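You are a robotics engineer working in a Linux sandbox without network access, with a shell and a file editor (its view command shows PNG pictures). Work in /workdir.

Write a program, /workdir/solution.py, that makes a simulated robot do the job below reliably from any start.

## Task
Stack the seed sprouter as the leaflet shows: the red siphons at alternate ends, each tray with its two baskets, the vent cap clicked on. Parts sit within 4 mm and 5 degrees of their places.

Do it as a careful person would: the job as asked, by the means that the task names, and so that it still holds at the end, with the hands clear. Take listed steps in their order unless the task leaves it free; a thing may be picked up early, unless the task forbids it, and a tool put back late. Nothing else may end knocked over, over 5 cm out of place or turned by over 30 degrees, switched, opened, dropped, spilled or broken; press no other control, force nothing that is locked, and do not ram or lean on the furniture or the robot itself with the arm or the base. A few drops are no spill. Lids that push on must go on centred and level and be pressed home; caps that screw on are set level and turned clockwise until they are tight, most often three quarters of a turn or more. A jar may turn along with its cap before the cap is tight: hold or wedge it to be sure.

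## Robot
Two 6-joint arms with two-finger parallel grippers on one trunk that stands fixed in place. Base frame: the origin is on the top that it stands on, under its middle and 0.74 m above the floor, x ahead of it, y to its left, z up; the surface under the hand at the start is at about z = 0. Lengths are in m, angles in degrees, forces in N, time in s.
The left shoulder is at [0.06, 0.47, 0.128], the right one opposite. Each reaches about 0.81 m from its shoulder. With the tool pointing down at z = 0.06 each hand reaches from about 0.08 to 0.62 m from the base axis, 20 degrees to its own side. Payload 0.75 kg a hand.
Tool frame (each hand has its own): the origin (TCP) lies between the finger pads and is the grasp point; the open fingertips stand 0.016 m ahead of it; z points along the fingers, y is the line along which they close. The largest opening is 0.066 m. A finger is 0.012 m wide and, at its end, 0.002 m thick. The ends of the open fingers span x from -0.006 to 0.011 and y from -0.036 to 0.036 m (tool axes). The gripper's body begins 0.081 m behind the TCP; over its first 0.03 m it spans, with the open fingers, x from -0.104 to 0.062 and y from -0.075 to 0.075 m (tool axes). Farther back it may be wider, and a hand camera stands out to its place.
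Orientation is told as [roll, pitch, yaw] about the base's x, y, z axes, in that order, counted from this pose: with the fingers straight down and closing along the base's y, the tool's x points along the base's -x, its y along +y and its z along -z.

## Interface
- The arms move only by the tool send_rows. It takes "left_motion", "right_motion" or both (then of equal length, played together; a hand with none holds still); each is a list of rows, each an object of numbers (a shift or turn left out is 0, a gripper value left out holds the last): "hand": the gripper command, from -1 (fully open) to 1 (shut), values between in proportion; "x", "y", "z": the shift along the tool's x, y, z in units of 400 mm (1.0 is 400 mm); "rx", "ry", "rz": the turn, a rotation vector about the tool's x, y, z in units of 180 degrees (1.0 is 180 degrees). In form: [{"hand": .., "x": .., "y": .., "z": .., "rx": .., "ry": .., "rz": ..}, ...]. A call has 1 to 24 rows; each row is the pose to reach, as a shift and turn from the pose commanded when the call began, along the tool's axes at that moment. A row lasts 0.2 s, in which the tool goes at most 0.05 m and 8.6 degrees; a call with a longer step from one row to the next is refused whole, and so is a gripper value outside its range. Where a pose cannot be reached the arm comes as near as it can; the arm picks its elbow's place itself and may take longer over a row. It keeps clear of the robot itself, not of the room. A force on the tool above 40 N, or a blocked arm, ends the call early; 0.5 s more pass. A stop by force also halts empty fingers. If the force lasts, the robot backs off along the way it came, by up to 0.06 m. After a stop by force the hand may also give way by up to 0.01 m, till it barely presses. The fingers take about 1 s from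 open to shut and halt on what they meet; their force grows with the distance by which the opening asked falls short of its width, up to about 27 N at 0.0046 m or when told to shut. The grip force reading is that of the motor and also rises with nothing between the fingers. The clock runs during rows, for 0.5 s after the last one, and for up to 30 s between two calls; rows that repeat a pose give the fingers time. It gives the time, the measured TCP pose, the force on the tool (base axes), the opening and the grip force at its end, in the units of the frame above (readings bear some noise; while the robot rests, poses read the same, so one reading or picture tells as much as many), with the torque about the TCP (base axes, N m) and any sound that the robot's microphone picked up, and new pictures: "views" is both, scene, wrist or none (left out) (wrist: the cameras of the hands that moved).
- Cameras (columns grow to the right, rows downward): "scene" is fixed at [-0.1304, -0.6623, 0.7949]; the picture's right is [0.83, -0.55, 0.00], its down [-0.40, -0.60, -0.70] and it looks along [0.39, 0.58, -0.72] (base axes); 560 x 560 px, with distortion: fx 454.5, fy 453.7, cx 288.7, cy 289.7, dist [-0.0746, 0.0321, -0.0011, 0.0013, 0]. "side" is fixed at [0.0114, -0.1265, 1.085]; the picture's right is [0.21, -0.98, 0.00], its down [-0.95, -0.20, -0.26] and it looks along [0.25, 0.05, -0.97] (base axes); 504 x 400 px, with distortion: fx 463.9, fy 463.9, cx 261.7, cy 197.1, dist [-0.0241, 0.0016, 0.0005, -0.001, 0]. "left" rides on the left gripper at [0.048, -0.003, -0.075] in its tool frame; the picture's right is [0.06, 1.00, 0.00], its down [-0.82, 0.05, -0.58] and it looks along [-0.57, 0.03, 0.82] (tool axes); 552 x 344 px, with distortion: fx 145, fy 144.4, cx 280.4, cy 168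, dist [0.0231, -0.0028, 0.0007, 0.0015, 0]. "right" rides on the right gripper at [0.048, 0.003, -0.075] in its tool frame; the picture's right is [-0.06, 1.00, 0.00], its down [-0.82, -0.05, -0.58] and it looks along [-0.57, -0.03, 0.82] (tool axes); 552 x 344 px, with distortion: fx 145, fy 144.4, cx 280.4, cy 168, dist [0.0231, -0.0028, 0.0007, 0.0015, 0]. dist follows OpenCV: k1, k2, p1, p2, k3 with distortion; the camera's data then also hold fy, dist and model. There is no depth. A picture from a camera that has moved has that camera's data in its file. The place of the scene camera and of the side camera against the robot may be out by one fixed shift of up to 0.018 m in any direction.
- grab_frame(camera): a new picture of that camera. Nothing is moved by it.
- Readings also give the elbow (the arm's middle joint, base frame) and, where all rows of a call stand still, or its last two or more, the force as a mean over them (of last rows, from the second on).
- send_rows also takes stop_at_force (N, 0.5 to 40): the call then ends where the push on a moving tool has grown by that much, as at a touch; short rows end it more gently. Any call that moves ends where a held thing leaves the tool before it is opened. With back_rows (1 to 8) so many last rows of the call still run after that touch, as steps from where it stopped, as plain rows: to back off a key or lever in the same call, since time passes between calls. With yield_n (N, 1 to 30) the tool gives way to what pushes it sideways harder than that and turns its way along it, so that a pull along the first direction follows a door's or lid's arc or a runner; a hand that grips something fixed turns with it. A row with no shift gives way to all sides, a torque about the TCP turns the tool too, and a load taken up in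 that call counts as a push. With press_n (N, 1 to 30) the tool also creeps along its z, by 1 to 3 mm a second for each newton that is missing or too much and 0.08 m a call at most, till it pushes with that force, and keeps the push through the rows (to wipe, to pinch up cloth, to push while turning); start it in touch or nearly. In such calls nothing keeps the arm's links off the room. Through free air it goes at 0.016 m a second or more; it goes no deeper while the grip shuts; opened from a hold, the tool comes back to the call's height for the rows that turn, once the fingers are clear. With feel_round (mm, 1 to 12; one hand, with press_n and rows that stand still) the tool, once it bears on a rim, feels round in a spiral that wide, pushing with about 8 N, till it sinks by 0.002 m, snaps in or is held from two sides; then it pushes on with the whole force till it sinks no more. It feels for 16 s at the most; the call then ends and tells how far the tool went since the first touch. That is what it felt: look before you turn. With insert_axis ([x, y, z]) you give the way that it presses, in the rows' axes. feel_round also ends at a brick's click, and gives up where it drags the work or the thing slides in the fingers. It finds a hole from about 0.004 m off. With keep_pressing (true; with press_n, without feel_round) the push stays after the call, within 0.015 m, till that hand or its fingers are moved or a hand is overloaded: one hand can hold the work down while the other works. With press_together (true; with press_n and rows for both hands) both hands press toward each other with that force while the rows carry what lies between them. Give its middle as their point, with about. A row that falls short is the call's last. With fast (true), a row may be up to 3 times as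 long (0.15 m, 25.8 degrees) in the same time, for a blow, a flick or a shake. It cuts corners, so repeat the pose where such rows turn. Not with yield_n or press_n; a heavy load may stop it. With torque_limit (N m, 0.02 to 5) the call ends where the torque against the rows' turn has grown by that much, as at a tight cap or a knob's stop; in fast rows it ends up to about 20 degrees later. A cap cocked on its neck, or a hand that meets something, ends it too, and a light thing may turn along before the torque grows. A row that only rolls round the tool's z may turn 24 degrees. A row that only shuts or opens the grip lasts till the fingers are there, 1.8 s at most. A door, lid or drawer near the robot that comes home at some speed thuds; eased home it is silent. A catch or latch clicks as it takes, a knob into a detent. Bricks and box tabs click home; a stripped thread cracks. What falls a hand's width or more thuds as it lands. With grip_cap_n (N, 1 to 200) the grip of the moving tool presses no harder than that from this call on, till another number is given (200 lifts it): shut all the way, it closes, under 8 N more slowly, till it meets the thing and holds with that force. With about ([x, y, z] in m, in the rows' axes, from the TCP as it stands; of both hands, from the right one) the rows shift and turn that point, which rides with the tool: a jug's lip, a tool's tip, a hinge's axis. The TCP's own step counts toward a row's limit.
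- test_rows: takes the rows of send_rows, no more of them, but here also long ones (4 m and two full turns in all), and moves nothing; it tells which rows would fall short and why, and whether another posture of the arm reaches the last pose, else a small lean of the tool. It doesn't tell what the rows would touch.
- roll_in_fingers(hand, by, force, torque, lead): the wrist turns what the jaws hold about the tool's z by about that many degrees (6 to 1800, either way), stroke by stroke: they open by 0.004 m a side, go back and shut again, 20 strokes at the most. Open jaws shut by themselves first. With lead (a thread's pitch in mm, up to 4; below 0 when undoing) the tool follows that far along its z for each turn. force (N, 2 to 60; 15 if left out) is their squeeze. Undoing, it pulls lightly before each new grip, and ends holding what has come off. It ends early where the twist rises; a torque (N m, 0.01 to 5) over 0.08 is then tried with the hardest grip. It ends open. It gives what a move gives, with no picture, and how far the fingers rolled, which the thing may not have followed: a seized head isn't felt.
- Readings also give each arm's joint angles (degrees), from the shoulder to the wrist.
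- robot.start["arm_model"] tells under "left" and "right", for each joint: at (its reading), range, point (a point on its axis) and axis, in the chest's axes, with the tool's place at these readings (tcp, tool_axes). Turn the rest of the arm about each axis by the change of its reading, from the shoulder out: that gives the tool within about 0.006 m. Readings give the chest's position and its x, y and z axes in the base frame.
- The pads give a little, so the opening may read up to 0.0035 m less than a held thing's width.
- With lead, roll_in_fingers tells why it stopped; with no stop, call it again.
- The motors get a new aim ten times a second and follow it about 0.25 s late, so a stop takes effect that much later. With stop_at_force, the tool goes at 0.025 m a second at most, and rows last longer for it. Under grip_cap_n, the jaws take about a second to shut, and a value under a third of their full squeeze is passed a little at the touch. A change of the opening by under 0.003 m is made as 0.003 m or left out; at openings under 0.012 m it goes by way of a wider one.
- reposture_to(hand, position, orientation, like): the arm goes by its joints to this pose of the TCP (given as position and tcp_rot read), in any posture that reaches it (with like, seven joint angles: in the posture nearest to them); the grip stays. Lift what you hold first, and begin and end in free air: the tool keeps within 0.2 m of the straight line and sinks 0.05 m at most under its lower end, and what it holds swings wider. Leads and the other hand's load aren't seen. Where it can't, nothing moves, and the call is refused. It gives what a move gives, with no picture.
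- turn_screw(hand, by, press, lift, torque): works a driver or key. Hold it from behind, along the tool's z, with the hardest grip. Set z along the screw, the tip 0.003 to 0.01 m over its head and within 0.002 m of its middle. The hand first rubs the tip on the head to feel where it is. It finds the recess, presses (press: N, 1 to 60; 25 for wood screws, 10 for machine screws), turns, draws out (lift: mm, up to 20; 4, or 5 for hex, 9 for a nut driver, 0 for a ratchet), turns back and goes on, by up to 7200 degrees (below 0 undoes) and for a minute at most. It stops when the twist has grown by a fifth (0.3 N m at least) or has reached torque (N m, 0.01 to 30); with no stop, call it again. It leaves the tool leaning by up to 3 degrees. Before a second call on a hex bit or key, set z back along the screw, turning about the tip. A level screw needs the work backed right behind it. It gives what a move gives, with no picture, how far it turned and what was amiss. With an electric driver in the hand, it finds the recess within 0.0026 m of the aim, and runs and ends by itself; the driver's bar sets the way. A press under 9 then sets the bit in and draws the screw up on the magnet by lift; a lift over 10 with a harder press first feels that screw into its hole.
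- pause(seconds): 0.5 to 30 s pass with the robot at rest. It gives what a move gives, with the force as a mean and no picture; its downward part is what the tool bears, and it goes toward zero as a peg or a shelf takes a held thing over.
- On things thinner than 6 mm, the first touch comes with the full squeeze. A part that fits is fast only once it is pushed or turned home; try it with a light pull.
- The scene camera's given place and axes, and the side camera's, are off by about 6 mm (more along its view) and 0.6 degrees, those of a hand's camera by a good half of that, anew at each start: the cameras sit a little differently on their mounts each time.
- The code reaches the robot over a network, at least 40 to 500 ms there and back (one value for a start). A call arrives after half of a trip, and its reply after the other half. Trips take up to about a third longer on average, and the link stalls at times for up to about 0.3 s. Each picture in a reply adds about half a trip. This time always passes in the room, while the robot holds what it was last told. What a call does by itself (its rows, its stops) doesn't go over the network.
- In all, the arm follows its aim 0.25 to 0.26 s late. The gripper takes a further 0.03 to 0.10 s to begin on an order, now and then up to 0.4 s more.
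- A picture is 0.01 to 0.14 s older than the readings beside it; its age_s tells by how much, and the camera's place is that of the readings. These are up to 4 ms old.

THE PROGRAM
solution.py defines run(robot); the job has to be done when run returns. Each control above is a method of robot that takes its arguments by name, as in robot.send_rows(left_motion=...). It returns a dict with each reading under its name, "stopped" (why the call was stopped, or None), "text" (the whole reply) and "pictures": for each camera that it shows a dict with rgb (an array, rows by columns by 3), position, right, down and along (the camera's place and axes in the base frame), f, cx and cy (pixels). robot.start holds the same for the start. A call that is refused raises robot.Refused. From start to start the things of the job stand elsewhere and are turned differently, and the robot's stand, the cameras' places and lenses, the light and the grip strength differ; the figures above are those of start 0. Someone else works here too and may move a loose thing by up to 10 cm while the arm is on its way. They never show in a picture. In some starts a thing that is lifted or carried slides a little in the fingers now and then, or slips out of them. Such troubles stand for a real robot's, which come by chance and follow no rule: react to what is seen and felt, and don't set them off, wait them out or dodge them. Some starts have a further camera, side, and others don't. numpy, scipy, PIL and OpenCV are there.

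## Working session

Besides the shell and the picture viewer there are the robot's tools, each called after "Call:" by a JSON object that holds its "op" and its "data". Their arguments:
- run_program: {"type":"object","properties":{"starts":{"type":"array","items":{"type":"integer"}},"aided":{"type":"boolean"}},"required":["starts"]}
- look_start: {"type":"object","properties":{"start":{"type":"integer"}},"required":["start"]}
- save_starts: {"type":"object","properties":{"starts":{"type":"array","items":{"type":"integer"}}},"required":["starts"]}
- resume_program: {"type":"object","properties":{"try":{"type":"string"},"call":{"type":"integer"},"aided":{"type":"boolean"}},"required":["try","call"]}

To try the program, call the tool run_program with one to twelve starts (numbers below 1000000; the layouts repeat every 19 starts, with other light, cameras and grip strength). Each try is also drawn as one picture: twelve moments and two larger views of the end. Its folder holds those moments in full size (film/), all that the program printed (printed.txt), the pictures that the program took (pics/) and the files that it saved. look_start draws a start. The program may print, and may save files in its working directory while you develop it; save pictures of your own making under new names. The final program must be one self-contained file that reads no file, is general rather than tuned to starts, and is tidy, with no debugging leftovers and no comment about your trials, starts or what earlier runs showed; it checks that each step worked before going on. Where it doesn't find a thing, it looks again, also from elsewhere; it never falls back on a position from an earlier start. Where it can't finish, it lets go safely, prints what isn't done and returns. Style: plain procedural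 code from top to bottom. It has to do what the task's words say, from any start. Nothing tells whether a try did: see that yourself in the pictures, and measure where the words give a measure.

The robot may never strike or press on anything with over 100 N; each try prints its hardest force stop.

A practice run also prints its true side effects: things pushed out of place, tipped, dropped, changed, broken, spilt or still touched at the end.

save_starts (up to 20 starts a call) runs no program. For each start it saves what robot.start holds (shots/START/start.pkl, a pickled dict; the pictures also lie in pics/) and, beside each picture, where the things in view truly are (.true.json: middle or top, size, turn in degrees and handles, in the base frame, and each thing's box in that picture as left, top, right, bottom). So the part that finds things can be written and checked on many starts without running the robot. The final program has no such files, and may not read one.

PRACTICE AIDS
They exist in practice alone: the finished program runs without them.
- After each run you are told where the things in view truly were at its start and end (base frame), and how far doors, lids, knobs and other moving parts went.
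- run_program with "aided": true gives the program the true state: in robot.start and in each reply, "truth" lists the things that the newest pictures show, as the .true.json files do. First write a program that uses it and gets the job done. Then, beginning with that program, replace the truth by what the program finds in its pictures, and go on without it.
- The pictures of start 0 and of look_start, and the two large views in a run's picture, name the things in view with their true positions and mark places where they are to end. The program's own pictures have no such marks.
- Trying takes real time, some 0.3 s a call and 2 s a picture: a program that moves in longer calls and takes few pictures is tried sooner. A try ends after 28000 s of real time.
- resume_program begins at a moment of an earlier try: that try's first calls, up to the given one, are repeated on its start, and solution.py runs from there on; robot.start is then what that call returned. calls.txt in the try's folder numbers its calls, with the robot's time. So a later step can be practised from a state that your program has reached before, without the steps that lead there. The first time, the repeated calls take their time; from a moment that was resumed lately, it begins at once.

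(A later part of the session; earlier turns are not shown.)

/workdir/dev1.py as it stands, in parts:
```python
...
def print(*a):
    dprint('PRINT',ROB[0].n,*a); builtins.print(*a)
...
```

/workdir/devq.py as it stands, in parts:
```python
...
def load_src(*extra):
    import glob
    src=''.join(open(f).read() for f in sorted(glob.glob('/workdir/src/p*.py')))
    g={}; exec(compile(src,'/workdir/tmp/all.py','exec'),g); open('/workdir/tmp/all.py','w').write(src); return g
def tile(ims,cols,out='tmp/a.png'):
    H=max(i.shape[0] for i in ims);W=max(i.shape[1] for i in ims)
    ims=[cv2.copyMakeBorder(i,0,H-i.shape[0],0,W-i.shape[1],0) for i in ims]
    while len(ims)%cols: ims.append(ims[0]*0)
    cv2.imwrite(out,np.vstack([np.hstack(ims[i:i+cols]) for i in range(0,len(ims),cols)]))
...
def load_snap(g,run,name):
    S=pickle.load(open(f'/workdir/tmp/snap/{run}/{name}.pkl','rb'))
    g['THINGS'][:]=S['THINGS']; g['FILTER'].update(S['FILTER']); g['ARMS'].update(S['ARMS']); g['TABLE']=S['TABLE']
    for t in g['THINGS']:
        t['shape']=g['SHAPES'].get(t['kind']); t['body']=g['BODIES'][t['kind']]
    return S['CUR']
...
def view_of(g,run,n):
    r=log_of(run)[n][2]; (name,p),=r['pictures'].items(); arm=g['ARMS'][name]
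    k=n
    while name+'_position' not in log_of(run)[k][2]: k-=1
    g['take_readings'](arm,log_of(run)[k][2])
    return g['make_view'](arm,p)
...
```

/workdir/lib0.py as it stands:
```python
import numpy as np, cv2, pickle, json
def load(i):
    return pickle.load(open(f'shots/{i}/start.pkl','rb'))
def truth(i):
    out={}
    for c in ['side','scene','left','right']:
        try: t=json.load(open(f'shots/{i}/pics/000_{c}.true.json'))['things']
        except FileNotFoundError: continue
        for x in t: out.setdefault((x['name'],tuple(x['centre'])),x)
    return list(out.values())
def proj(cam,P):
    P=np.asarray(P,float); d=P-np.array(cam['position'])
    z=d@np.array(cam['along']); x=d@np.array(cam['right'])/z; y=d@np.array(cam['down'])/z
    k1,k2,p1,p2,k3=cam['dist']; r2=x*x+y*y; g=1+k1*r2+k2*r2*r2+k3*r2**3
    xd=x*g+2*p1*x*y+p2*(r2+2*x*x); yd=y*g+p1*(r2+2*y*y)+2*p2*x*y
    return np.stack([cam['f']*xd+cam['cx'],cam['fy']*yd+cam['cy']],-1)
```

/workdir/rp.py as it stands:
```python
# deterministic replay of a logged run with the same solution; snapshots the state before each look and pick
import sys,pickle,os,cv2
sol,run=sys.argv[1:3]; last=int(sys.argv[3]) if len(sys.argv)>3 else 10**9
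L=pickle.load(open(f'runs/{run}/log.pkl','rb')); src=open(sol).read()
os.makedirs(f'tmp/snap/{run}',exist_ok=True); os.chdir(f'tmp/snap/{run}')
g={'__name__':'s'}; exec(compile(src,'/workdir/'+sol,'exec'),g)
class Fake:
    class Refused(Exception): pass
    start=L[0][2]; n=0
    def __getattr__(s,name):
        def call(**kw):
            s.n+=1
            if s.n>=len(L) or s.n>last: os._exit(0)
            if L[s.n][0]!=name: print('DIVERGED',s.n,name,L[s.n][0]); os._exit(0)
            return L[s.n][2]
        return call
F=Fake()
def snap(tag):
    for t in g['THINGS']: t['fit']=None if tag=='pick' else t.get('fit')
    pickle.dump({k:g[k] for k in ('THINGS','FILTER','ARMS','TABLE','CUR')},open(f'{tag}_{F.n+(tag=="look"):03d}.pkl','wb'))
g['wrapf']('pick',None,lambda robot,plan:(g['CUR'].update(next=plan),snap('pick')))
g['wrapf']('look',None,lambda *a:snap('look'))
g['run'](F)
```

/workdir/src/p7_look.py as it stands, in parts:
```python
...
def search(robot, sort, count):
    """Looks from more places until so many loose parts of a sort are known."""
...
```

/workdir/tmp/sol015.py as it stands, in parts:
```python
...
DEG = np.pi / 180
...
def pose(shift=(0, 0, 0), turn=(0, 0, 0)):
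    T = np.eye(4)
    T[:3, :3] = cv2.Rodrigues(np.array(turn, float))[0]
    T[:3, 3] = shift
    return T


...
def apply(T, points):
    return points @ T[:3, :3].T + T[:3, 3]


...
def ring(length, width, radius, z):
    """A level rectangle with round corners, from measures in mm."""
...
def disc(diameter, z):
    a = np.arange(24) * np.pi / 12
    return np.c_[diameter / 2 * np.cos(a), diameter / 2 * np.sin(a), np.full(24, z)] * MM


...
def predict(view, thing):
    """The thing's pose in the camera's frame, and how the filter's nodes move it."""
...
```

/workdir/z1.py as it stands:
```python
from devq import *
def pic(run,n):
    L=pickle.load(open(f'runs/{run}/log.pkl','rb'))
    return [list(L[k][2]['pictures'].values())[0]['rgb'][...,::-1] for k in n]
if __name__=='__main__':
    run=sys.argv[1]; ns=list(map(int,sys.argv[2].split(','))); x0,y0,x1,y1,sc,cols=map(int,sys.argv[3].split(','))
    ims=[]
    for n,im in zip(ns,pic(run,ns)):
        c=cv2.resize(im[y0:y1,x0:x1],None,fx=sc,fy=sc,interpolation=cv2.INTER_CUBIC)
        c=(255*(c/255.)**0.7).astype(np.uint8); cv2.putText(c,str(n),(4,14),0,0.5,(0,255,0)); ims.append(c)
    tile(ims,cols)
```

View /workdir/start0/pics/000_side.png

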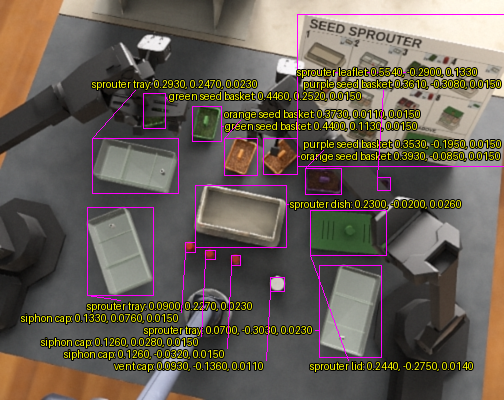

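```bash
cd /workdir && cat > u6.py <<'EOF'
# prints the episodes with more than one lowering, compactly
import sys,glob,re
for f in sorted(sum((glob.glob(f'runs/{p}*/dbg.txt') for p in sys.argv[2:]),[])):
    for ep in re.split(r'\n(?=PICK)',open(f).read())[1:]:
        head=ep.split('\n')[0]
        if ep.count('LOWER')>1 and not re.search(sys.argv[1],head):
            print(f[5:-8],head)
            for l in ep[ep.index('PLACE'):].split('\n')[1:]:
                if 'settle' in l: l='   settle '+l.split()[1]+l[l.index('->'):]
                l=re.sub(r' d\[.*?\]','',l); l=re.sub(r' +',' ',l).replace('thing ','').replace('base ','')
                if not l.startswith(' step') or float(re.search(r'lag (\S+)',l)[1])>2.5: print(l[:170])
EOF
python u6.py lid 015 | head -120; head -1 runs/015_start5/dbg.txt
```

```text
015_start0 PICK orange basket [0.377, 0.014, -0.0] left 90 0 cost 0.4 call 221 t 384.1
 look 237 0.95/0.35 1.00/0.32 rel[ -1.7 1.6 62.9 | -0.7 -0.3 0.2] SLID[ 0.1 -1.4 1.0 | -0.7 -0.1 0.1] TRUE [0.234, -0.011] yaw 90.0 tilt 2 z [0.157, 0.191]
 LOWER nudge [0. 0. 0.]
 look 239 0.89/0.38 0.98/0.33 rel[ -0.7 0.1 43.4 | -0.8 -0.1 0.0] TRUE [0.232, -0.012] yaw 90.0 tilt 2 z [0.139, 0.171]
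 settle 11-> [ -0.4 0.5 -0.1 | 0.2 0.4 -0.1]
 dip 251 rel[ 2.0 1.3 31.2 | 0.4 0.2 0.1] lag 1.2 F [-5.0, 13.7, -1.9]
 step 252 rel[ 1.9 1.0 29.8 | 0.6 -0.9 -0.0] lag 7.9 F [4.0, -15.5, 6.9]
 look 253 0.91/0.38 0.93/0.30 rel[ 2.0 1.0 30.1 | 0.5 -1.0 0.0] TRUE [0.233, -0.015] yaw 90.0 tilt 2 z [0.125, 0.157]
 look 255 0.87/0.37 0.97/0.32 rel[ 1.6 1.5 46.5 | 0.5 -1.1 0.0] TRUE [0.234, -0.014] yaw 90.0 tilt 2 z [0.142, 0.174]
 LOWER nudge [ 0. -2. 0.]
 look 257 0.90/0.37 0.97/0.33 rel[ 0.6 -1.9 42.6 | 0.0 -0.2 -0.1] TRUE [0.231, -0.014] yaw 90.0 tilt 1 z [0.138, 0.169]
 settle 7-> [ -0.1 -0.3 -1.3 | -0.1 0.1 0.0]
 dip 265 rel[ -0.2 -1.3 31.5 | -0.1 0.6 -0.1] lag 1.5 F [-0.8, 1.7, 1.9]
 step 269 rel[ 0.3 -1.7 0.6 | 0.0 -0.3 0.1] lag 2.6 F [-0.8, 0.3, 9.0]
 step 270 rel[ 0.1 -1.8 0.6 | 0.0 -0.3 0.0] lag 3.6 F [1.4, -2.1, -0.9]
 look 271 0.91/0.44 0.94/0.27 rel[ 0.1 -0.5 0.8 | 2.1 -0.5 0.1] SLID[ 0.1 1.2 0.2 | 2.0 -0.2 0.1] TRUE [0.231, -0.013] yaw 90.0 tilt 0 z [0.097, 0.127]
 look 274 0.89/0.59 1.00/0.38 rel[ 0.0 -0.9 0.7 | 2.4 -0.3 -0.3] TRUE [0.231, -0.013] yaw 90.0 tilt 0 z [0.097, 0.127]
 DONE orange basket True
015_start0 PICK siphon [0.131, 0.033, 0.0] right 0 16 cost 6.9 call 274 t 465.5
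 look 292 1.00/0.49 1.00/0.34 rel[ -0.4 -0.1 59.2 | -0.1 -0.1 0.2] TRUE [0.232, 0.046] yaw -101.0 tilt 1 z [0.156, 0.185]
 LOWER nudge [0. 0. 0.]
 look 294 1.00/0.47 1.00/0.25 rel[ -0.2 -0.9 23.1 | 0.1 0.0 -0.1] TRUE [0.233, 0.046] yaw -102.0 tilt 1 z [0.12, 0.149]
 settle 4-> [ 0.2 0.3 0.1 | 0.0 -0.3 0.1]
 dip 299 rel[ -0.2 -0.1 17.6 | 0.1 -0.1 -0.0] lag 6.6 F [-1.9, -5.1, 5.6]
 look 300 1.00/0.49 1.00/0.26 rel[ -0.1 -0.2 17.4 | 0.2 -0.2 -0.1] TRUE [0.232, 0.046] yaw -102.0 tilt 1 z [0.114, 0.143]
 look 302 1.00/0.50 0.89/0.25 rel[ -1.1 0.1 26.7 | 0.4 -0.0 0.1] TRUE [0.232, 0.046] yaw -102.0 tilt 1 z [0.123, 0.153]
 LOWER nudge [ 1.92 -0.56 0. ]
 look 304 1.00/0.49 0.90/0.24 rel[ 1.8 0.6 23.3 | -0.1 0.1 0.2] TRUE [0.231, 0.049] yaw -101.0 tilt 1 z [0.12, 0.149]
 settle 7-> [ 1.0 2.3 2.9 | 0.4 0.1 0.1]
 dip 312 rel[ -0.4 1.0 15.5 | -0.3 0.3 -0.1] lag 4.5 F [0.8, -0.1, 5.7]
 look 313 1.00/0.50 1.00/0.26 rel[ -0.4 1.0 15.4 | -0.2 0.3 -0.1] TRUE [0.231, 0.046] yaw -102.0 tilt 1 z [0.112, 0.141]
 look 315 1.00/0.48 0.88/0.25 rel[ -1.7 0.9 28.5 | -0.5 0.3 -0.0] TRUE [0.231, 0.045] yaw -102.0 tilt 1 z [0.126, 0.155]
 LOWER nudge [-1.92 0.56 0. ]
 look 317 1.00/0.48 1.00/0.28 rel[ -3.1 1.7 20.4 | 0.3 0.6 0.0] TRUE [0.231, 0.043] yaw -102.0 tilt 1 z [0.117, 0.147]
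 settle 3-> [ -0.3 -0.1 0.4 | 0.1 0.3 0.0]
 dip 321 rel[ -1.5 0.7 11.7 | -0.1 0.6 0.1] lag 0.7 F [-1.2, -3.1, 1.4]
 step 323 rel[ -1.0 0.9 -0.1 | -0.0 -0.4 0.1] lag 2.9 F [3.7, 9.3, 8.9]
 look 324 1.00/0.49 1.00/0.22 rel[ -0.9 0.8 -0.3 | 0.1 -0.1 0.1] TRUE [0.232, 0.045] yaw -102.0 tilt 0 z [0.097, 0.126]
 look 327 0.90/1.00 0.96/0.38 rel[ 0.5 -0.6 0.8 | 0.4 -0.3 0.2] TRUE [0.232, 0.045] yaw -102.0 tilt 0 z [0.097, 0.126]
 DONE siphon True
015_start0 PICK purple basket [0.412, -0.179, 0.0] right 90 0 cost 0.0 call 414 t 720.0
 look 427 0.88/0.39 1.00/0.60 rel[ 0.3 1.2 60.3 | -0.4 -0.4 -0.1] SLID[ 0.5 1.0 0.7 | -0.3 -0.6 0.1] TRUE [0.228, -0.023] yaw 90.0 tilt 0 z [0.197, 0.227]
 LOWER nudge [0. 0. 0.]
 look 429 0.84/0.40 0.97/0.41 rel[ 0.2 -0.5 42.2 | -0.6 0.0 -0.2] TRUE [0.23, -0.023] yaw 90.0 tilt 1 z [0.178, 0.21]
 settle 2-> [ -0.2 0.3 0.1 | 0.1 -0.2 -0.1]
 dip 432 rel[ 0.6 -0.5 31.6 | 0.3 0.5 0.1] lag 1.6 F [1.8, 1.4, 5.0]
 step 433 rel[ 0.2 -0.5 27.6 | -0.1 -0.6 0.1] lag 5.6 F [6.2, 15.4, 7.3]
 look 434 0.84/0.41 0.93/0.42 rel[ 0.3 -0.5 27.5 | -0.3 -0.7 0.1] TRUE [0.231, -0.023] yaw 90.0 tilt 1 z [0.164, 0.195]
 look 436 0.88/0.41 0.97/0.41 rel[ 0.3 -1.2 46.1 | -0.8 -1.0 0.1] TRUE [0.231, -0.023] yaw 90.0 tilt 1 z [0.182, 0.214]
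 LOWER nudge [0. 2. 0.]
 look 438 0.92/0.40 0.98/0.43 rel[ 0.0 1.1 43.7 | -0.2 -0.4 0.2] TRUE [0.229, -0.023] yaw 90.0 tilt 1 z [0.179, 0.212]
 settle 1-> [ -0.4 -0.5 -0.2 | 0.0 -0.1 -0.2]
 dip 440 rel[ 0.0 2.0 28.2 | 0.5 1.1 0.2] lag -1.8 F [-3.1, -8.9, -3.0]
 step 444 rel[ -0.7 1.5 1.1 | 0.1 0.0 -0.1] lag 3.1 F [4.1, 9.5, 10.9]
 step 445 rel[ -0.6 1.5 1.1 | 0.1 -0.2 -0.1] lag 4.1 F [4.3, 8.5, 12.1]
 look 446 0.63/0.44 0.76/0.52 rel[ -0.9 1.1 0.9 | -0.4 -0.2 -0.0] TRUE [0.229, -0.024] yaw 90.0 tilt 0 z [0.138, 0.168]
 look 449 0.95/0.75 1.00/0.45 rel[ 0.9 1.9 0.0 | -1.3 -0.0 0.2] TRUE [0.229, -0.024] yaw 90.0 tilt 0 z [0.138, 0.168]
 DONE purple basket True
015_start1 PICK purple basket [0.453, -0.28, -0.0] right 0 32 cost 10.7 call 309 t 523.5
 look 327 0.60/0.69 1.00/0.17 rel[ 2.9 -5.1 58.4 | 0.5 3.3 -0.8] SLID[ -1.8 1.4 -0.2 | 0.6 3.6 -0.9] TRUE [0.28, 0.11] yaw 93.0 tilt 1 z [0.195, 0.226]
 LOWER nudge [0. 0. 0.]
 look 329 0.66/0.68 1.00/0.17 rel[ 8.0 -4.7 41.4 | -0.2 -0.3 0.0] TRUE [0.28, 0.105] yaw 94.0 tilt 4 z [0.177, 0.212]
PRINT 329 the right arm does not reach; trying again
 PLACE on table call 331
 look 333 0.56/0.69 - rel[ 1.4 -2.5 58.4 | 0.3 -0.3 0.2] TRUE [0.096, 0.178] yaw 94.0 tilt 4 z [0.056, 0.091]
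 LOWER nudge [0. 0. 0.]
 look 335 0.51/0.70 - rel[ 0.9 0.5 4.3 | 0.2 -0.5 0.1] TRUE [0.099, 0.178] yaw 94.0 tilt 4 z [0.002, 0.037]
 settle 4-> [ -0.4 -0.1 -0.4 | -0.1 -0.2 0.1]
 dip 340 rel[ -0.5 0.4 1.8 | -0.0 0.4 0.1] lag 5.8 F [-0.1, -8.4, 4.5]
 look 341 0.55/0.69 - rel[ -0.5 0.4 1.8 | -0.0 0.4 0.1] TRUE [0.098, 0.18] yaw 94.0 tilt 3 z [0.0, 0.034]
 DONE purple basket False
015_start17 PICK siphon [0.165, 0.093, 0.0] left 0 8 cost 1.6 call 120 t 193.9
 look 133 1.00/0.38 1.00/0.37 rel[ 0.2 1.2 59.5 | 0.3 -0.1 -0.0] TRUE [0.289, -0.041] yaw 167.0 tilt 1 z [0.115, 0.145]
 LOWER nudge [0. 0. 0.]
 look 135 1.00/0.37 1.00/0.27 rel[ 0.0 0.7 23.9 | 0.3 -0.1 0.1] TRUE [0.289, -0.041] yaw 168.0 tilt 0 z [0.08, 0.109]
 settle 4-> [ -0.5 -0.1 -2.2 | 0.1 0.3 -0.1]
 dip 140 rel[ -0.0 0.9 17.4 | 0.2 0.1 0.1] lag 6.4 F [-0.9, 1.2, 8.5]
 look 141 1.00/0.37 1.00/0.25 rel[ 0.1 0.8 17.4 | 0.2 -0.1 0.1] TRUE [0.289, -0.041] yaw 168.0 tilt 0 z [0.073, 0.102]
 look 143 1.00/0.37 1.00/0.31 rel[ 1.2 0.9 31.8 | 0.5 -0.3 -0.2] TRUE [0.29, -0.042] yaw 167.0 tilt 1 z [0.088, 0.117]
 LOWER nudge [2. 0. 0.]
 look 145 1.00/0.39 1.00/0.27 rel[ 1.8 0.4 22.3 | 0.2 -0.8 -0.0] TRUE [0.289, -0.042] yaw 168.0 tilt 1 z [0.078, 0.107]
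 settle 1-> [ 0.2 -0.7 1.3 | 0.1 -0.1 0.1]
 dip 147 rel[ 0.1 -0.7 9.6 | -0.3 0.5 -0.1] lag -1.4 F [-2.4, 4.2, 1.0]
 step 149 rel[ 0.7 -0.6 0.3 | -0.3 0.0 -0.2] lag 3.3 F [-7.5, 14.9, 8.3]
 look 150 1.00/0.39 1.00/0.19 rel[ 0.9 -0.6 0.4 | -0.2 -0.7 -0.2] TRUE [0.288, -0.041] yaw 168.0 tilt 2 z [0.056, 0.086]
 look 153 1.00/1.00 1.00/0.34 rel[ 1.5 0.8 0.1 | -0.7 -0.6 -0.3] TRUE [0.288, -0.041] yaw 168.0 tilt 0 z [0.056, 0.085]
 DONE siphon True
015_start17 PICK purple basket [0.414, -0.384, -0.0] right 90 -16 cost 1.3 call 328 t 551.6
 look 350 0.86/0.41 1.00/0.35 rel[ -1.4 -0.6 53.8 | -2.4 0.1 -0.2] SLID[ 0.3 0.6 -6.0 | -2.5 -0.0 0.2] TRUE [0.286, 0.017] yaw 95.0 tilt 1 z [0.19, 0.221]
 LOWER nudge [0. 0. 0.]
 look 352 0.88/0.41 1.00/0.51 rel[ 1.5 0.6 43.2 | -0.4 0.2 -0.1] TRUE [0.285, 0.02] yaw 95.0 tilt 1 z [0.179, 0.211]
 settle 5-> [ -0.1 -0.0 0.2 | -0.1 0.1 -0.0]
 dip 358 rel[ 0.3 -0.4 30.8 | 0.2 0.3 0.0] lag 0.7 F [1.0, 3.8, 4.8]
 step 359 rel[ 0.3 0.1 27.0 | -0.3 -0.6 -0.1] lag 5.0 F [3.8, 11.7, 3.5]
 look 360 0.89/0.42 1.00/0.53 rel[ 0.3 -0.3 26.5 | -0.7 -0.7 -0.1] TRUE [0.286, 0.019] yaw 95.0 tilt 2 z [0.163, 0.195]
 look 362 0.83/0.43 0.66/0.50 rel[ 0.1 -0.1 48.1 | -1.0 -1.2 -0.3] TRUE [0.286, 0.019] yaw 95.0 tilt 2 z [0.184, 0.217]
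 LOWER nudge [0.01 2. 0. ]
 look 364 0.92/0.41 1.00/0.51 rel[ 0.7 2.7 44.0 | 0.1 -0.5 0.0] TRUE [0.283, 0.019] yaw 95.0 tilt 2 z [0.179, 0.213]
 settle 2-> [ 0.1 -0.3 -0.2 | -0.1 -0.1 0.0]
 dip 367 rel[ 0.8 1.8 31.9 | 0.1 0.1 0.1] lag 1.9 F [1.0, 3.2, 7.2]
 step 368 rel[ 0.7 1.5 28.8 | -0.4 -0.8 -0.1] lag 6.9 F [6.7, 17.0, 9.5]
 look 369 0.89/0.41 1.00/0.50 rel[ 2.2 0.7 28.7 | -1.8 -2.7 -0.0] SLID[ 1.5 -0.8 -0.1 | -1.4 -1.9 0.1] TRUE [0.285, 0.02] yaw 95.0 tilt 5 z [0.164, 0.198]
 look 371 0.86/0.42 1.00/0.50 rel[ 1.6 1.2 46.7 | -1.8 -2.9 0.2] TRUE [0.284, 0.02] yaw 95.0 tilt 5 z [0.182, 0.216]
 LOWER nudge [-0.99 2.67 0. ]
 look 373 1.00/0.40 1.00/0.52 rel[ -0.8 2.4 42.7 | -0.3 0.1 -0.3] TRUE [0.283, 0.018] yaw 95.0 tilt 2 z [0.178, 0.212]
 settle 11-> [ 0.5 0.3 1.2 | 0.1 0.0 0.1]
 dip 385 rel[ -1.5 3.1 31.6 | 0.2 0.5 -0.2] lag 1.6 F [-6.6, -18.3, -7.6]
 step 389 rel[ -1.6 2.6 2.1 | -0.4 -0.1 -0.1] lag 4.2 F [7.3, 18.8, 5.5]
 look 390 0.83/0.53 0.95/0.53 rel[ -2.2 2.1 1.9 | -0.4 -0.0 -0.2] TRUE [0.283, 0.017] yaw 95.0 tilt 1 z [0.138, 0.17]
 look 393 0.94/0.70 1.00/0.58 rel[ -0.4 2.1 0.3 | -1.5 0.4 0.2] TRUE [0.283, 0.017] yaw 95.0 tilt 0 z [0.138, 0.168]
 DONE purple basket True
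015_start17 PICK vent cap [0.101, -0.037, -0.0] left 0 16 cost 1.2 call 683 t 1023.6
 look 697 0.79/0.58 0.71/0.51 rel[ -0.7 1.0 61.1 | -0.3 0.0 -0.1] TRUE [0.283, 0.018] yaw -165.0 tilt 0 z [0.241, 0.263]
 LOWER nudge [0. 0. 0.]
 look 699 0.74/0.58 0.98/0.54 rel[ -1.7 -0.7 23.6 | -0.1 0.1 -0.2] TRUE [0.284, 0.016] yaw -165.0 tilt 0 z [0.204, 0.225]
 settle 2-> [ -0.3 0.2 1.1 | -0.2 0.3 0.0]
 dip 702 rel[ 0.1 -0.8 15.7 | -0.0 -0.4 0.1] lag 3.6 F [0.1, 0.1, 5.4]
 look 703 0.48/0.40 1.00/0.55 rel[ 0.0 -0.7 15.6 | -0.0 -0.4 0.1] TRUE [0.285, 0.018] yaw -164.0 tilt 0 z [0.196, 0.217]
 look 705 0.61/0.54 0.98/0.53 rel[ 1.3 -1.3 34.8 | -1.9 6.9 0.1] SLID[ 1.9 0.5 5.1 | -1.8 7.3 0.2] TRUE [0.285, 0.017] yaw -165.0 tilt 0 z [0.21, 0.231]
 LOWER nudge [-1.92 -0.55 0. ]
SURVEY [('orange basket', 9, 0), ('green basket', 11, 0), ('purple basket', 9, 0), ('orange basket', 8, 0), ('siphon', 11, 0), ('siphon', 12, 0), ('siphon', 14, 0), ('purple basket', 5, 0), ('lid', 12, 0), ('leaflet', 0, 0), ('tray', 14, 0), ('green basket', 3, 0), ('dish', 18, 0), ('tray', 5, 0), ('vent cap', 9, 0), ('tray', 4, 0), ('foot', 0, 0), ('pole', 0, 0), ('turret', 0, 0), ('turret', 0, 0)]
```

```bash
cd /workdir && export OMP_NUM_THREADS=1 && awk '/^PICK purple basket \[0.453/{p=1} p' runs/015_start1/dbg.txt | head -8 | cut -c1-150; awk '/^PICK vent cap/{p=1} p' runs/015_start17/dbg.txt | cut -c1-190 | head -50; python - <<'EOF'
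from devq import *
import glob
ims=[cv2.imread(f'runs/015_start1/ov_{n}.jpg')[:520,280:830] for n in [f[-7:-4] for f in sorted(glob.glob('runs/015_start1/ov_3[12]*.jpg'))][:6]]
ims+=[cv2.imread(f)[:520,280:830] for f in sorted(glob.glob('runs/015_start17/ov_*.jpg')) if 690<int(f[-7:-4])<712][:6]
tile([(255*(i/255.)**0.7).astype(np.uint8) for i in ims],4)
EOF
```

```text
PICK purple basket [0.453, -0.28, -0.0] right 0 32 cost 10.7 call 309 t 523.5
   look 313 thing 0.76/1.00 base -   TRUE [0.45, -0.283] yaw -17.0 tilt 0 z [0.0, 0.03]
   look 315 thing 0.65/1.00 base -   TRUE [0.45, -0.283] yaw -17.0 tilt 0 z [0.0, 0.03]
   settle 3 [ -2.2  -0.1  -0.4 | -0.1   0.1  -0.5] -> [ -0.0   0.0   0.5 | -0.0  -0.2  -0.1]
   settle 1 [  0.6   0.5   0.6 | -0.3  -0.2   0.0] -> [  0.1  -0.1   0.8 | -0.4  -0.2   0.0]
   grip 21.0
   look 322 thing 0.38/0.68 base -   TRUE [0.449, -0.284] yaw -17.0 tilt 0 z [0.0, 0.03]
   look 324 thing 0.46/0.70 base -  d[  0.0  -0.0   0.0 |  0.0   0.0   0.0] TRUE [0.451, -0.283] yaw -17.0 tilt 0 z [0.061, 0.091]
PICK vent cap [0.101, -0.037, -0.0] left 0 16 cost 1.2 call 683 t 1023.6
   look 686 thing 1.00/1.00 base -   TRUE [0.098, -0.032] yaw 145.0 tilt 0 z [0.0, 0.021]
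   look 688 thing 0.98/1.00 base -   TRUE [0.098, -0.032] yaw 145.0 tilt 0 z [0.0, 0.021]
   settle 2 [ -0.1  -1.0  -0.2 | -0.2   0.1   0.0] -> [  0.1  -0.0  -0.5 |  0.1   0.2  -0.0]
   grip 30.4
   look 693 thing 1.00/0.57 base -   TRUE [0.098, -0.033] yaw 145.0 tilt 0 z [0.0, 0.021]
   look 695 thing 1.00/0.58 base -  d[ -0.0   0.0  -0.1 | -0.0  -0.1  -0.0] TRUE [0.098, -0.033] yaw 145.0 tilt 0 z [0.063, 0.084]
  PLACE on lid call 695
   look 697 thing 0.79/0.58 base 0.71/0.51 rel[ -0.7   1.0  61.1 | -0.3   0.0  -0.1] d[  0.0  -0.0  -0.1 | -0.0   0.0   0.0] TRUE [0.283, 0.018] yaw -165.0 tilt 0 z [0.241, 0.263]
  LOWER nudge [0. 0. 0.]
   look 699 thing 0.74/0.58 base 0.98/0.54 rel[ -1.7  -0.7  23.6 | -0.1   0.1  -0.2] d[ -0.0  -0.1   0.1 | -0.0   0.1  -0.0] TRUE [0.284, 0.016] yaw -165.0 tilt 0 z [0.204, 0.225]
   settle 2 [  0.2   2.6   1.2 | -0.5  -0.4   0.2] -> [ -0.3   0.2   1.1 | -0.2   0.3   0.0]
   dip 702 rel[  0.1  -0.8  15.7 | -0.0  -0.4   0.1] lag 3.6 F [0.1, 0.1, 5.4]
   look 703 thing 0.48/0.40 base 1.00/0.55 rel[  0.0  -0.7  15.6 | -0.0  -0.4   0.1] d[  0.0  -0.0  -0.0 | -0.0  -0.0  -0.0] TRUE [0.285, 0.018] yaw -164.0 tilt 0 z [0.196, 0.217]
   look 705 thing 0.61/0.54 base 0.98/0.53 rel[  1.3  -1.3  34.8 | -1.9   6.9   0.1] SLID[  1.9   0.5   5.1 | -1.8   7.3   0.2] TRUE [0.285, 0.017] yaw -165.0 tilt 0 z [0.21, 0.231]
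  LOWER nudge [-1.92 -0.55  0.  ]
   look 707 thing 0.80/0.59 base 1.00/0.55 rel[ -3.1  -0.0  22.2 |  1.9  -6.4   0.1] SLID[ -0.6  -0.1  -3.9 |  1.9  -6.4   0.0] TRUE [0.282, 0.015] yaw -165.0 tilt 7 z [0.199, 0.225]
   settle 6 [  0.4   0.6   3.3 | -6.8   2.3  -0.2] -> [  0.3  -0.5  -2.5 |  0.2  -0.0   0.0]
   dip 714 rel[ -2.4  -0.5  17.6 |  0.1   0.2  -0.1] lag 5.6 F [-6.8, 11.2, -1.2]
   look 715 thing 0.70/0.46 base 0.98/0.54 rel[ -2.6  -0.5  17.2 |  0.3   1.0  -0.4] d[ -0.1  -0.1  -0.3 |  0.2   0.8  -0.3] TRUE [0.283, 0.015] yaw -165.0 tilt 1 z [0.197, 0.218]
   look 717 thing 0.76/0.53 base 0.67/0.52 rel[ -0.9  -0.3  34.0 |  0.1   5.0  -0.7] SLID[  1.2   0.5   4.2 | -0.4   4.1  -0.3] TRUE [0.283, 0.015] yaw -165.0 tilt 1 z [0.209, 0.231]
  LOWER nudge [1.92 0.55 0.  ]
   look 719 thing 0.82/0.58 base 1.00/0.56 rel[ -0.1  -0.4  21.9 |  1.9  -3.2   0.5] SLID[ -1.1  -0.5  -4.6 |  2.3  -3.2   0.7] TRUE [0.284, 0.017] yaw -165.0 tilt 6 z [0.2, 0.225]
   settle 1 [  0.1   2.5   3.4 | -4.4   0.2  -0.5] -> [  0.3  -0.2  -1.2 |  0.2   0.1  -0.0]
   dip 721 rel[  1.4   0.3  14.9 |  0.1   0.1   0.0] lag 2.9 F [0.0, 1.5, 1.7]
   dip 723 rel[  1.9   1.1   1.4 | -0.2   0.1   0.4] lag 4.4 F [-3.8, 7.2, -0.3]
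   !! call 725 send_rows ['heard: snap']
   pressed 726 True rel[  1.9   1.1   0.4 |  0.4  -0.1   0.5] [([-3.8, 7.2, -0.3], None), ([-4.9, 11.2, 4.1], None), ([-3.0, 7.1, 13.3], 'snap'), ([-2.5, 8.7, 4.1], None)]
   look 727 thing 0.33/0.25 base 1.00/0.52 rel[  1.8   0.9   0.3 |  0.4  -0.1   0.5] d[  0.0   0.0   0.0 |  0.0   0.0  -0.0] TRUE [0.284, 0.02] yaw -164.0 tilt 3 z [0.179, 0.202]
   look 730 thing 1.00/0.47 base 0.98/0.71 rel[  2.1   0.1   0.3 |  0.9   0.6   0.6]  TRUE [0.285, 0.02] yaw -164.0 tilt 0 z [0.18, 0.201]
  DONE vent cap True
PRINT 732 The sprouter is stacked.
END t 1087.6 calls 732 cpu 174.736004011
```

View /workdir/tmp/a.png

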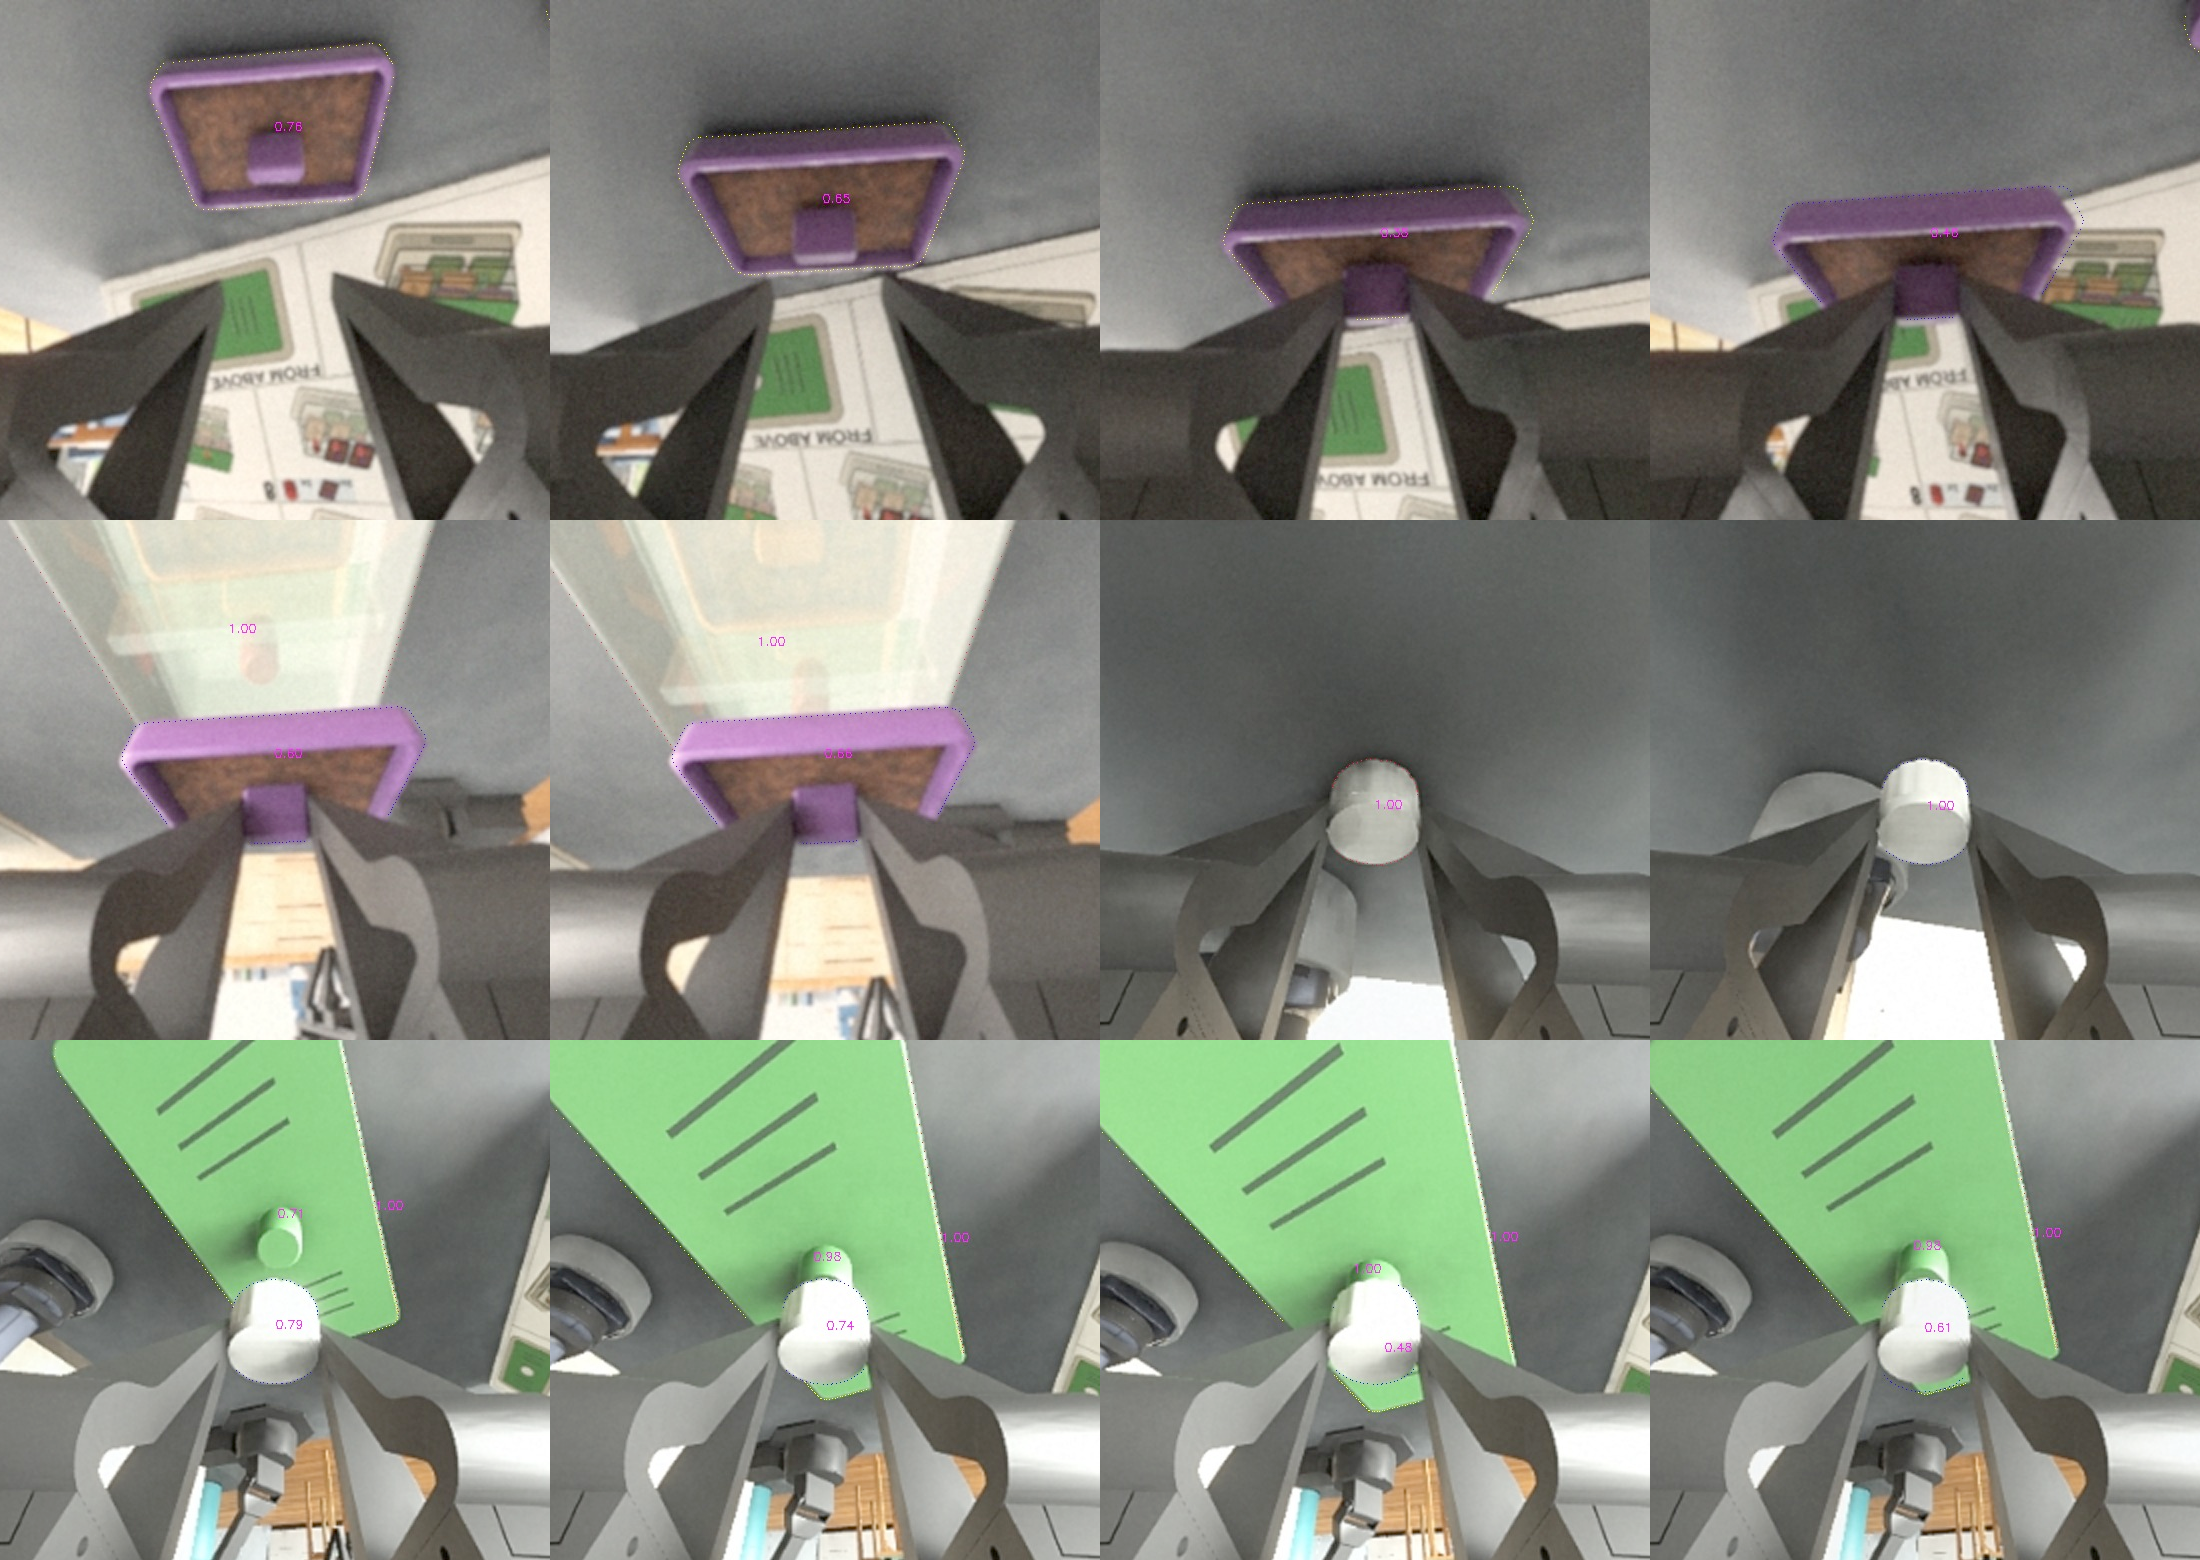

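```bash
cd /workdir && export OMP_NUM_THREADS=1 && (python rp.py tmp/sol015.py 015_start1 >/dev/null &  python rp.py tmp/sol015.py 015_start5 >/dev/null & wait); cat > u7.py <<'EOF'
# collects edge points of lids, baskets, caps and siphons whose height is known
from devq import *
import glob
g=load_src(); globals().update({k:g[k] for k in ('MM','DEG','inv','norm','apply','pixels','predict','sample','pose')})
D=[]
for run in sys.argv[2:]:
  for f in sorted(glob.glob(f'tmp/snap/{run}/look_*.pkl')):
    n=int(f[-7:-4]); C=load_snap(g,run,'look_%03d'%n); v=view_of(g,run,n); g['track'](v)
    for t in g['THINGS']:
        fit=t.get('fit')
        if t['kind'] not in ('lid','basket','cap','siphon') or not fit or fit['support']<0.35 or fit['share']<0.5 or t['hand']: continue
        W=t['T']; z=0
        if t['base'] is not g['TABLE']:
            if t['kind']!='lid': continue
            z=0.170
        T=predict(v,t)[0]
        if norm(T[:3,3])>0.26: continue
        flat=g['upright'](W[0,3],W[1,3],z,g['yaw_of'](W)); T0=T@inv(W)@flat
        uv,across,motion,share=g['visible_outline'](v,t,T,fit['others'])
        off,st=g['nearest_edges'](v,t['channel'],uv,across,np.full(len(uv),2.5))
        e=(uv+across*off[:,None])[st>3]; L=v['lens']
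        K=np.array([[L['f'],0,L['cx']],[0,L['fy'],L['cy']],[0,0,1]])
        if len(e)<20: continue
        e=cv2.undistortPointsIter(e[:,None].astype(np.float64),K,np.array(L['dist'],float),None,None,(3,30,1e-9))[:,0]*145
        D.append(dict(kind=t['kind'],sort=t['sort'],T=T0,e=e,z=z,run=run,n=n))
pickle.dump(D,open(sys.argv[1],'wb'))
EOF
(python u7.py tmp/e1.pkl 015_start0 015_start1 & python u7.py tmp/e2.pkl 015_start5 015_start17 & wait)
cat > u8.py <<'EOF'
from devq import *
from scipy.optimize import least_squares
from scipy.sparse import lil_matrix
g=load_src(); globals().update({k:g[k] for k in ('MM','DEG','inv','norm','apply','pose','ring','disc')})
D=pickle.load(open('tmp/e1.pkl','rb'))+pickle.load(open('tmp/e2.pkl','rb'))
def sd(P,T,e):
    c=apply(T,P); c=c[c[:,2]>0.01]; c=c[:,:2]/c[:,2:]*145; h=c[cv2.convexHull(c.astype(np.float32),returnPoints=False)[:,0]]
    d=np.roll(h,-1,0)-h; n=np.c_[d[:,1],-d[:,0]]/(norm(d,axis=1)[:,None]+1e-12)
    return (e@n.T-(n*h).sum(1)).max(1)
M={'basket':([55,83,6,14.5,53.5,81.5,6,4.5],lambda p:[np.vstack([ring(*p[:4]),ring(*p[4:8])])]),
   'lid':([176.4,92.4,7,7,5],lambda p:[np.vstack([ring(*p[:4]),ring(*p[:3],p[4]),ring(168,84,3,0)])]),
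   'cap':([32,31,20.5],lambda p:[np.vstack([disc(p[0],0),disc(p[1],p[2])])]),
   'siphon':([19,19,24.5,13.5,29],lambda p:[np.vstack([disc(p[0],0),disc(p[1],p[2]),disc(p[3],p[4])])])}
kind=sys.argv[1]; p0,mk=M[kind]; V=[d for d in D if d['kind']==kind]; 
if len(V)>70: V=V[::len(V)//70+1]
k=len(p0); sig=np.array([3e-3,3e-3,0.6e-3,0.2*DEG,0.2*DEG,3*DEG,0.3])
def res(x):
    P=mk(x[:k]); out=[(x[:k]-p0)/3]
    for d,y in zip(V,x[k:].reshape(-1,7)):
        s=y*sig; r=(np.min([sd(Q,d['T']@pose(s[:3],s[3:6]),d['e']) for Q in P],0)-s[6])/0.4
        out+= [np.sign(r)*np.sqrt(2*np.log1p(r*r/2))*np.sqrt(min(1,30/len(r))),y]
    return np.concatenate(out)
N=k+sum(len(d['e'])+7 for d in V); S=lil_matrix((N,k+7*len(V))); S[:,:k]=1; i=k
for j,d in enumerate(V): S[i:i+len(d['e'])+7,k+7*j:k+7*j+7]=1; i+=len(d['e'])+7
x0=np.r_[p0,np.zeros(7*len(V))]
r=least_squares(res,x0,jac_sparsity=S,diff_step=None,max_nfev=40,x_scale='jac'); print(kind,len(V),r.x[:k],'cost',r.cost)
Y=r.x[k:].reshape(-1,7)*sig
for key in sorted({(d['sort'],d['z']) for d in V}):
    m=np.array([(d['sort'],d['z'])==key for d in V]); print('  ',key,m.sum(),'z %.2f edge %.2f'%(Y[m,2].mean()*1e3,Y[m,6].mean()))
EOF
(python u8.py basket; python u8.py cap) & (python u8.py lid; python u8.py siphon) & wait
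```

```text
basket 60 [55.63 83.    6.98 14.61 49.31 76.31  3.56  0.78] cost 806.8922964115278
   ('green basket', 0) 17 z 0.21 edge 0.24
   ('orange basket', 0) 25 z -0.17 edge -0.18
   ('purple basket', 0) 18 z 0.03 edge 0.09
lid 67 [178.05  92.1    6.72   7.08   3.47] cost 459.26599415072235
   ('lid', 0) 23 z -0.04 edge 0.28
   ('lid', 0.17) 44 z 0.02 edge -0.12
cap 54 [32.2  31.07 19.74] cost 386.4183860221385
   ('vent cap', 0) 54 z 0.02 edge 0.06
siphon 59 [18.78 19.2  24.7  14.54 28.51] cost 520.3024149465263
   ('siphon', 0) 59 z -0.01 edge 0.01
```

```bash
cd /workdir && export OMP_NUM_THREADS=1 && python - <<'EOF'
s=open('u8.py').read()
s=s.replace("""([55,83,6,14.5,53.5,81.5,6,4.5],lambda p:[np.vstack([ring(*p[:4]),ring(*p[4:8])])])""","""([55.5,83,7,14.5,54,82,6,5,49,76,3.5,0.5,6.5,21,30],lambda p:[np.vstack([ring(*p[:4]),ring(*p[4:8]),ring(*p[8:12])])])""")
s=s.replace("""([176.4,92.4,7,7,5],lambda p:[np.vstack([ring(*p[:4]),ring(*p[:3],p[4]),ring(168,84,3,0)])])""","""([178,93,7,8,5,168,84],lambda p:[np.vstack([ring(*p[:4]),ring(*p[:3],p[4]),ring(p[5],p[6],3,0)])])""")
s=s.replace("max_nfev=40,x_scale='jac'","max_nfev=60,x_scale='jac',jac='3-point'").replace("diff_step=None,","")
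open('u8.py','w').write(s)
EOF
python u8.py basket & python u8.py lid & wait; python z1.py 015_start17 437,444,449,469,474,697 0,0,552,300,2,2
```

```text
lid 67 [178.1   92.13   6.72   7.05   3.44 168.    84.  ] cost 459.1978480130903
   ('lid', 0) 23 z -0.04 edge 0.28
   ('lid', 0.17) 44 z 0.02 edge -0.12
basket 60 [55.67 83.06  6.98 14.5  51.23 78.87  4.26  5.1  48.98 75.98  3.88  0.33  6.5  21.   30.  ] cost 802.2079461607693
   ('green basket', 0) 17 z 0.22 edge 0.24
   ('orange basket', 0) 25 z -0.18 edge -0.19
   ('purple basket', 0) 18 z 0.04 edge 0.10
```

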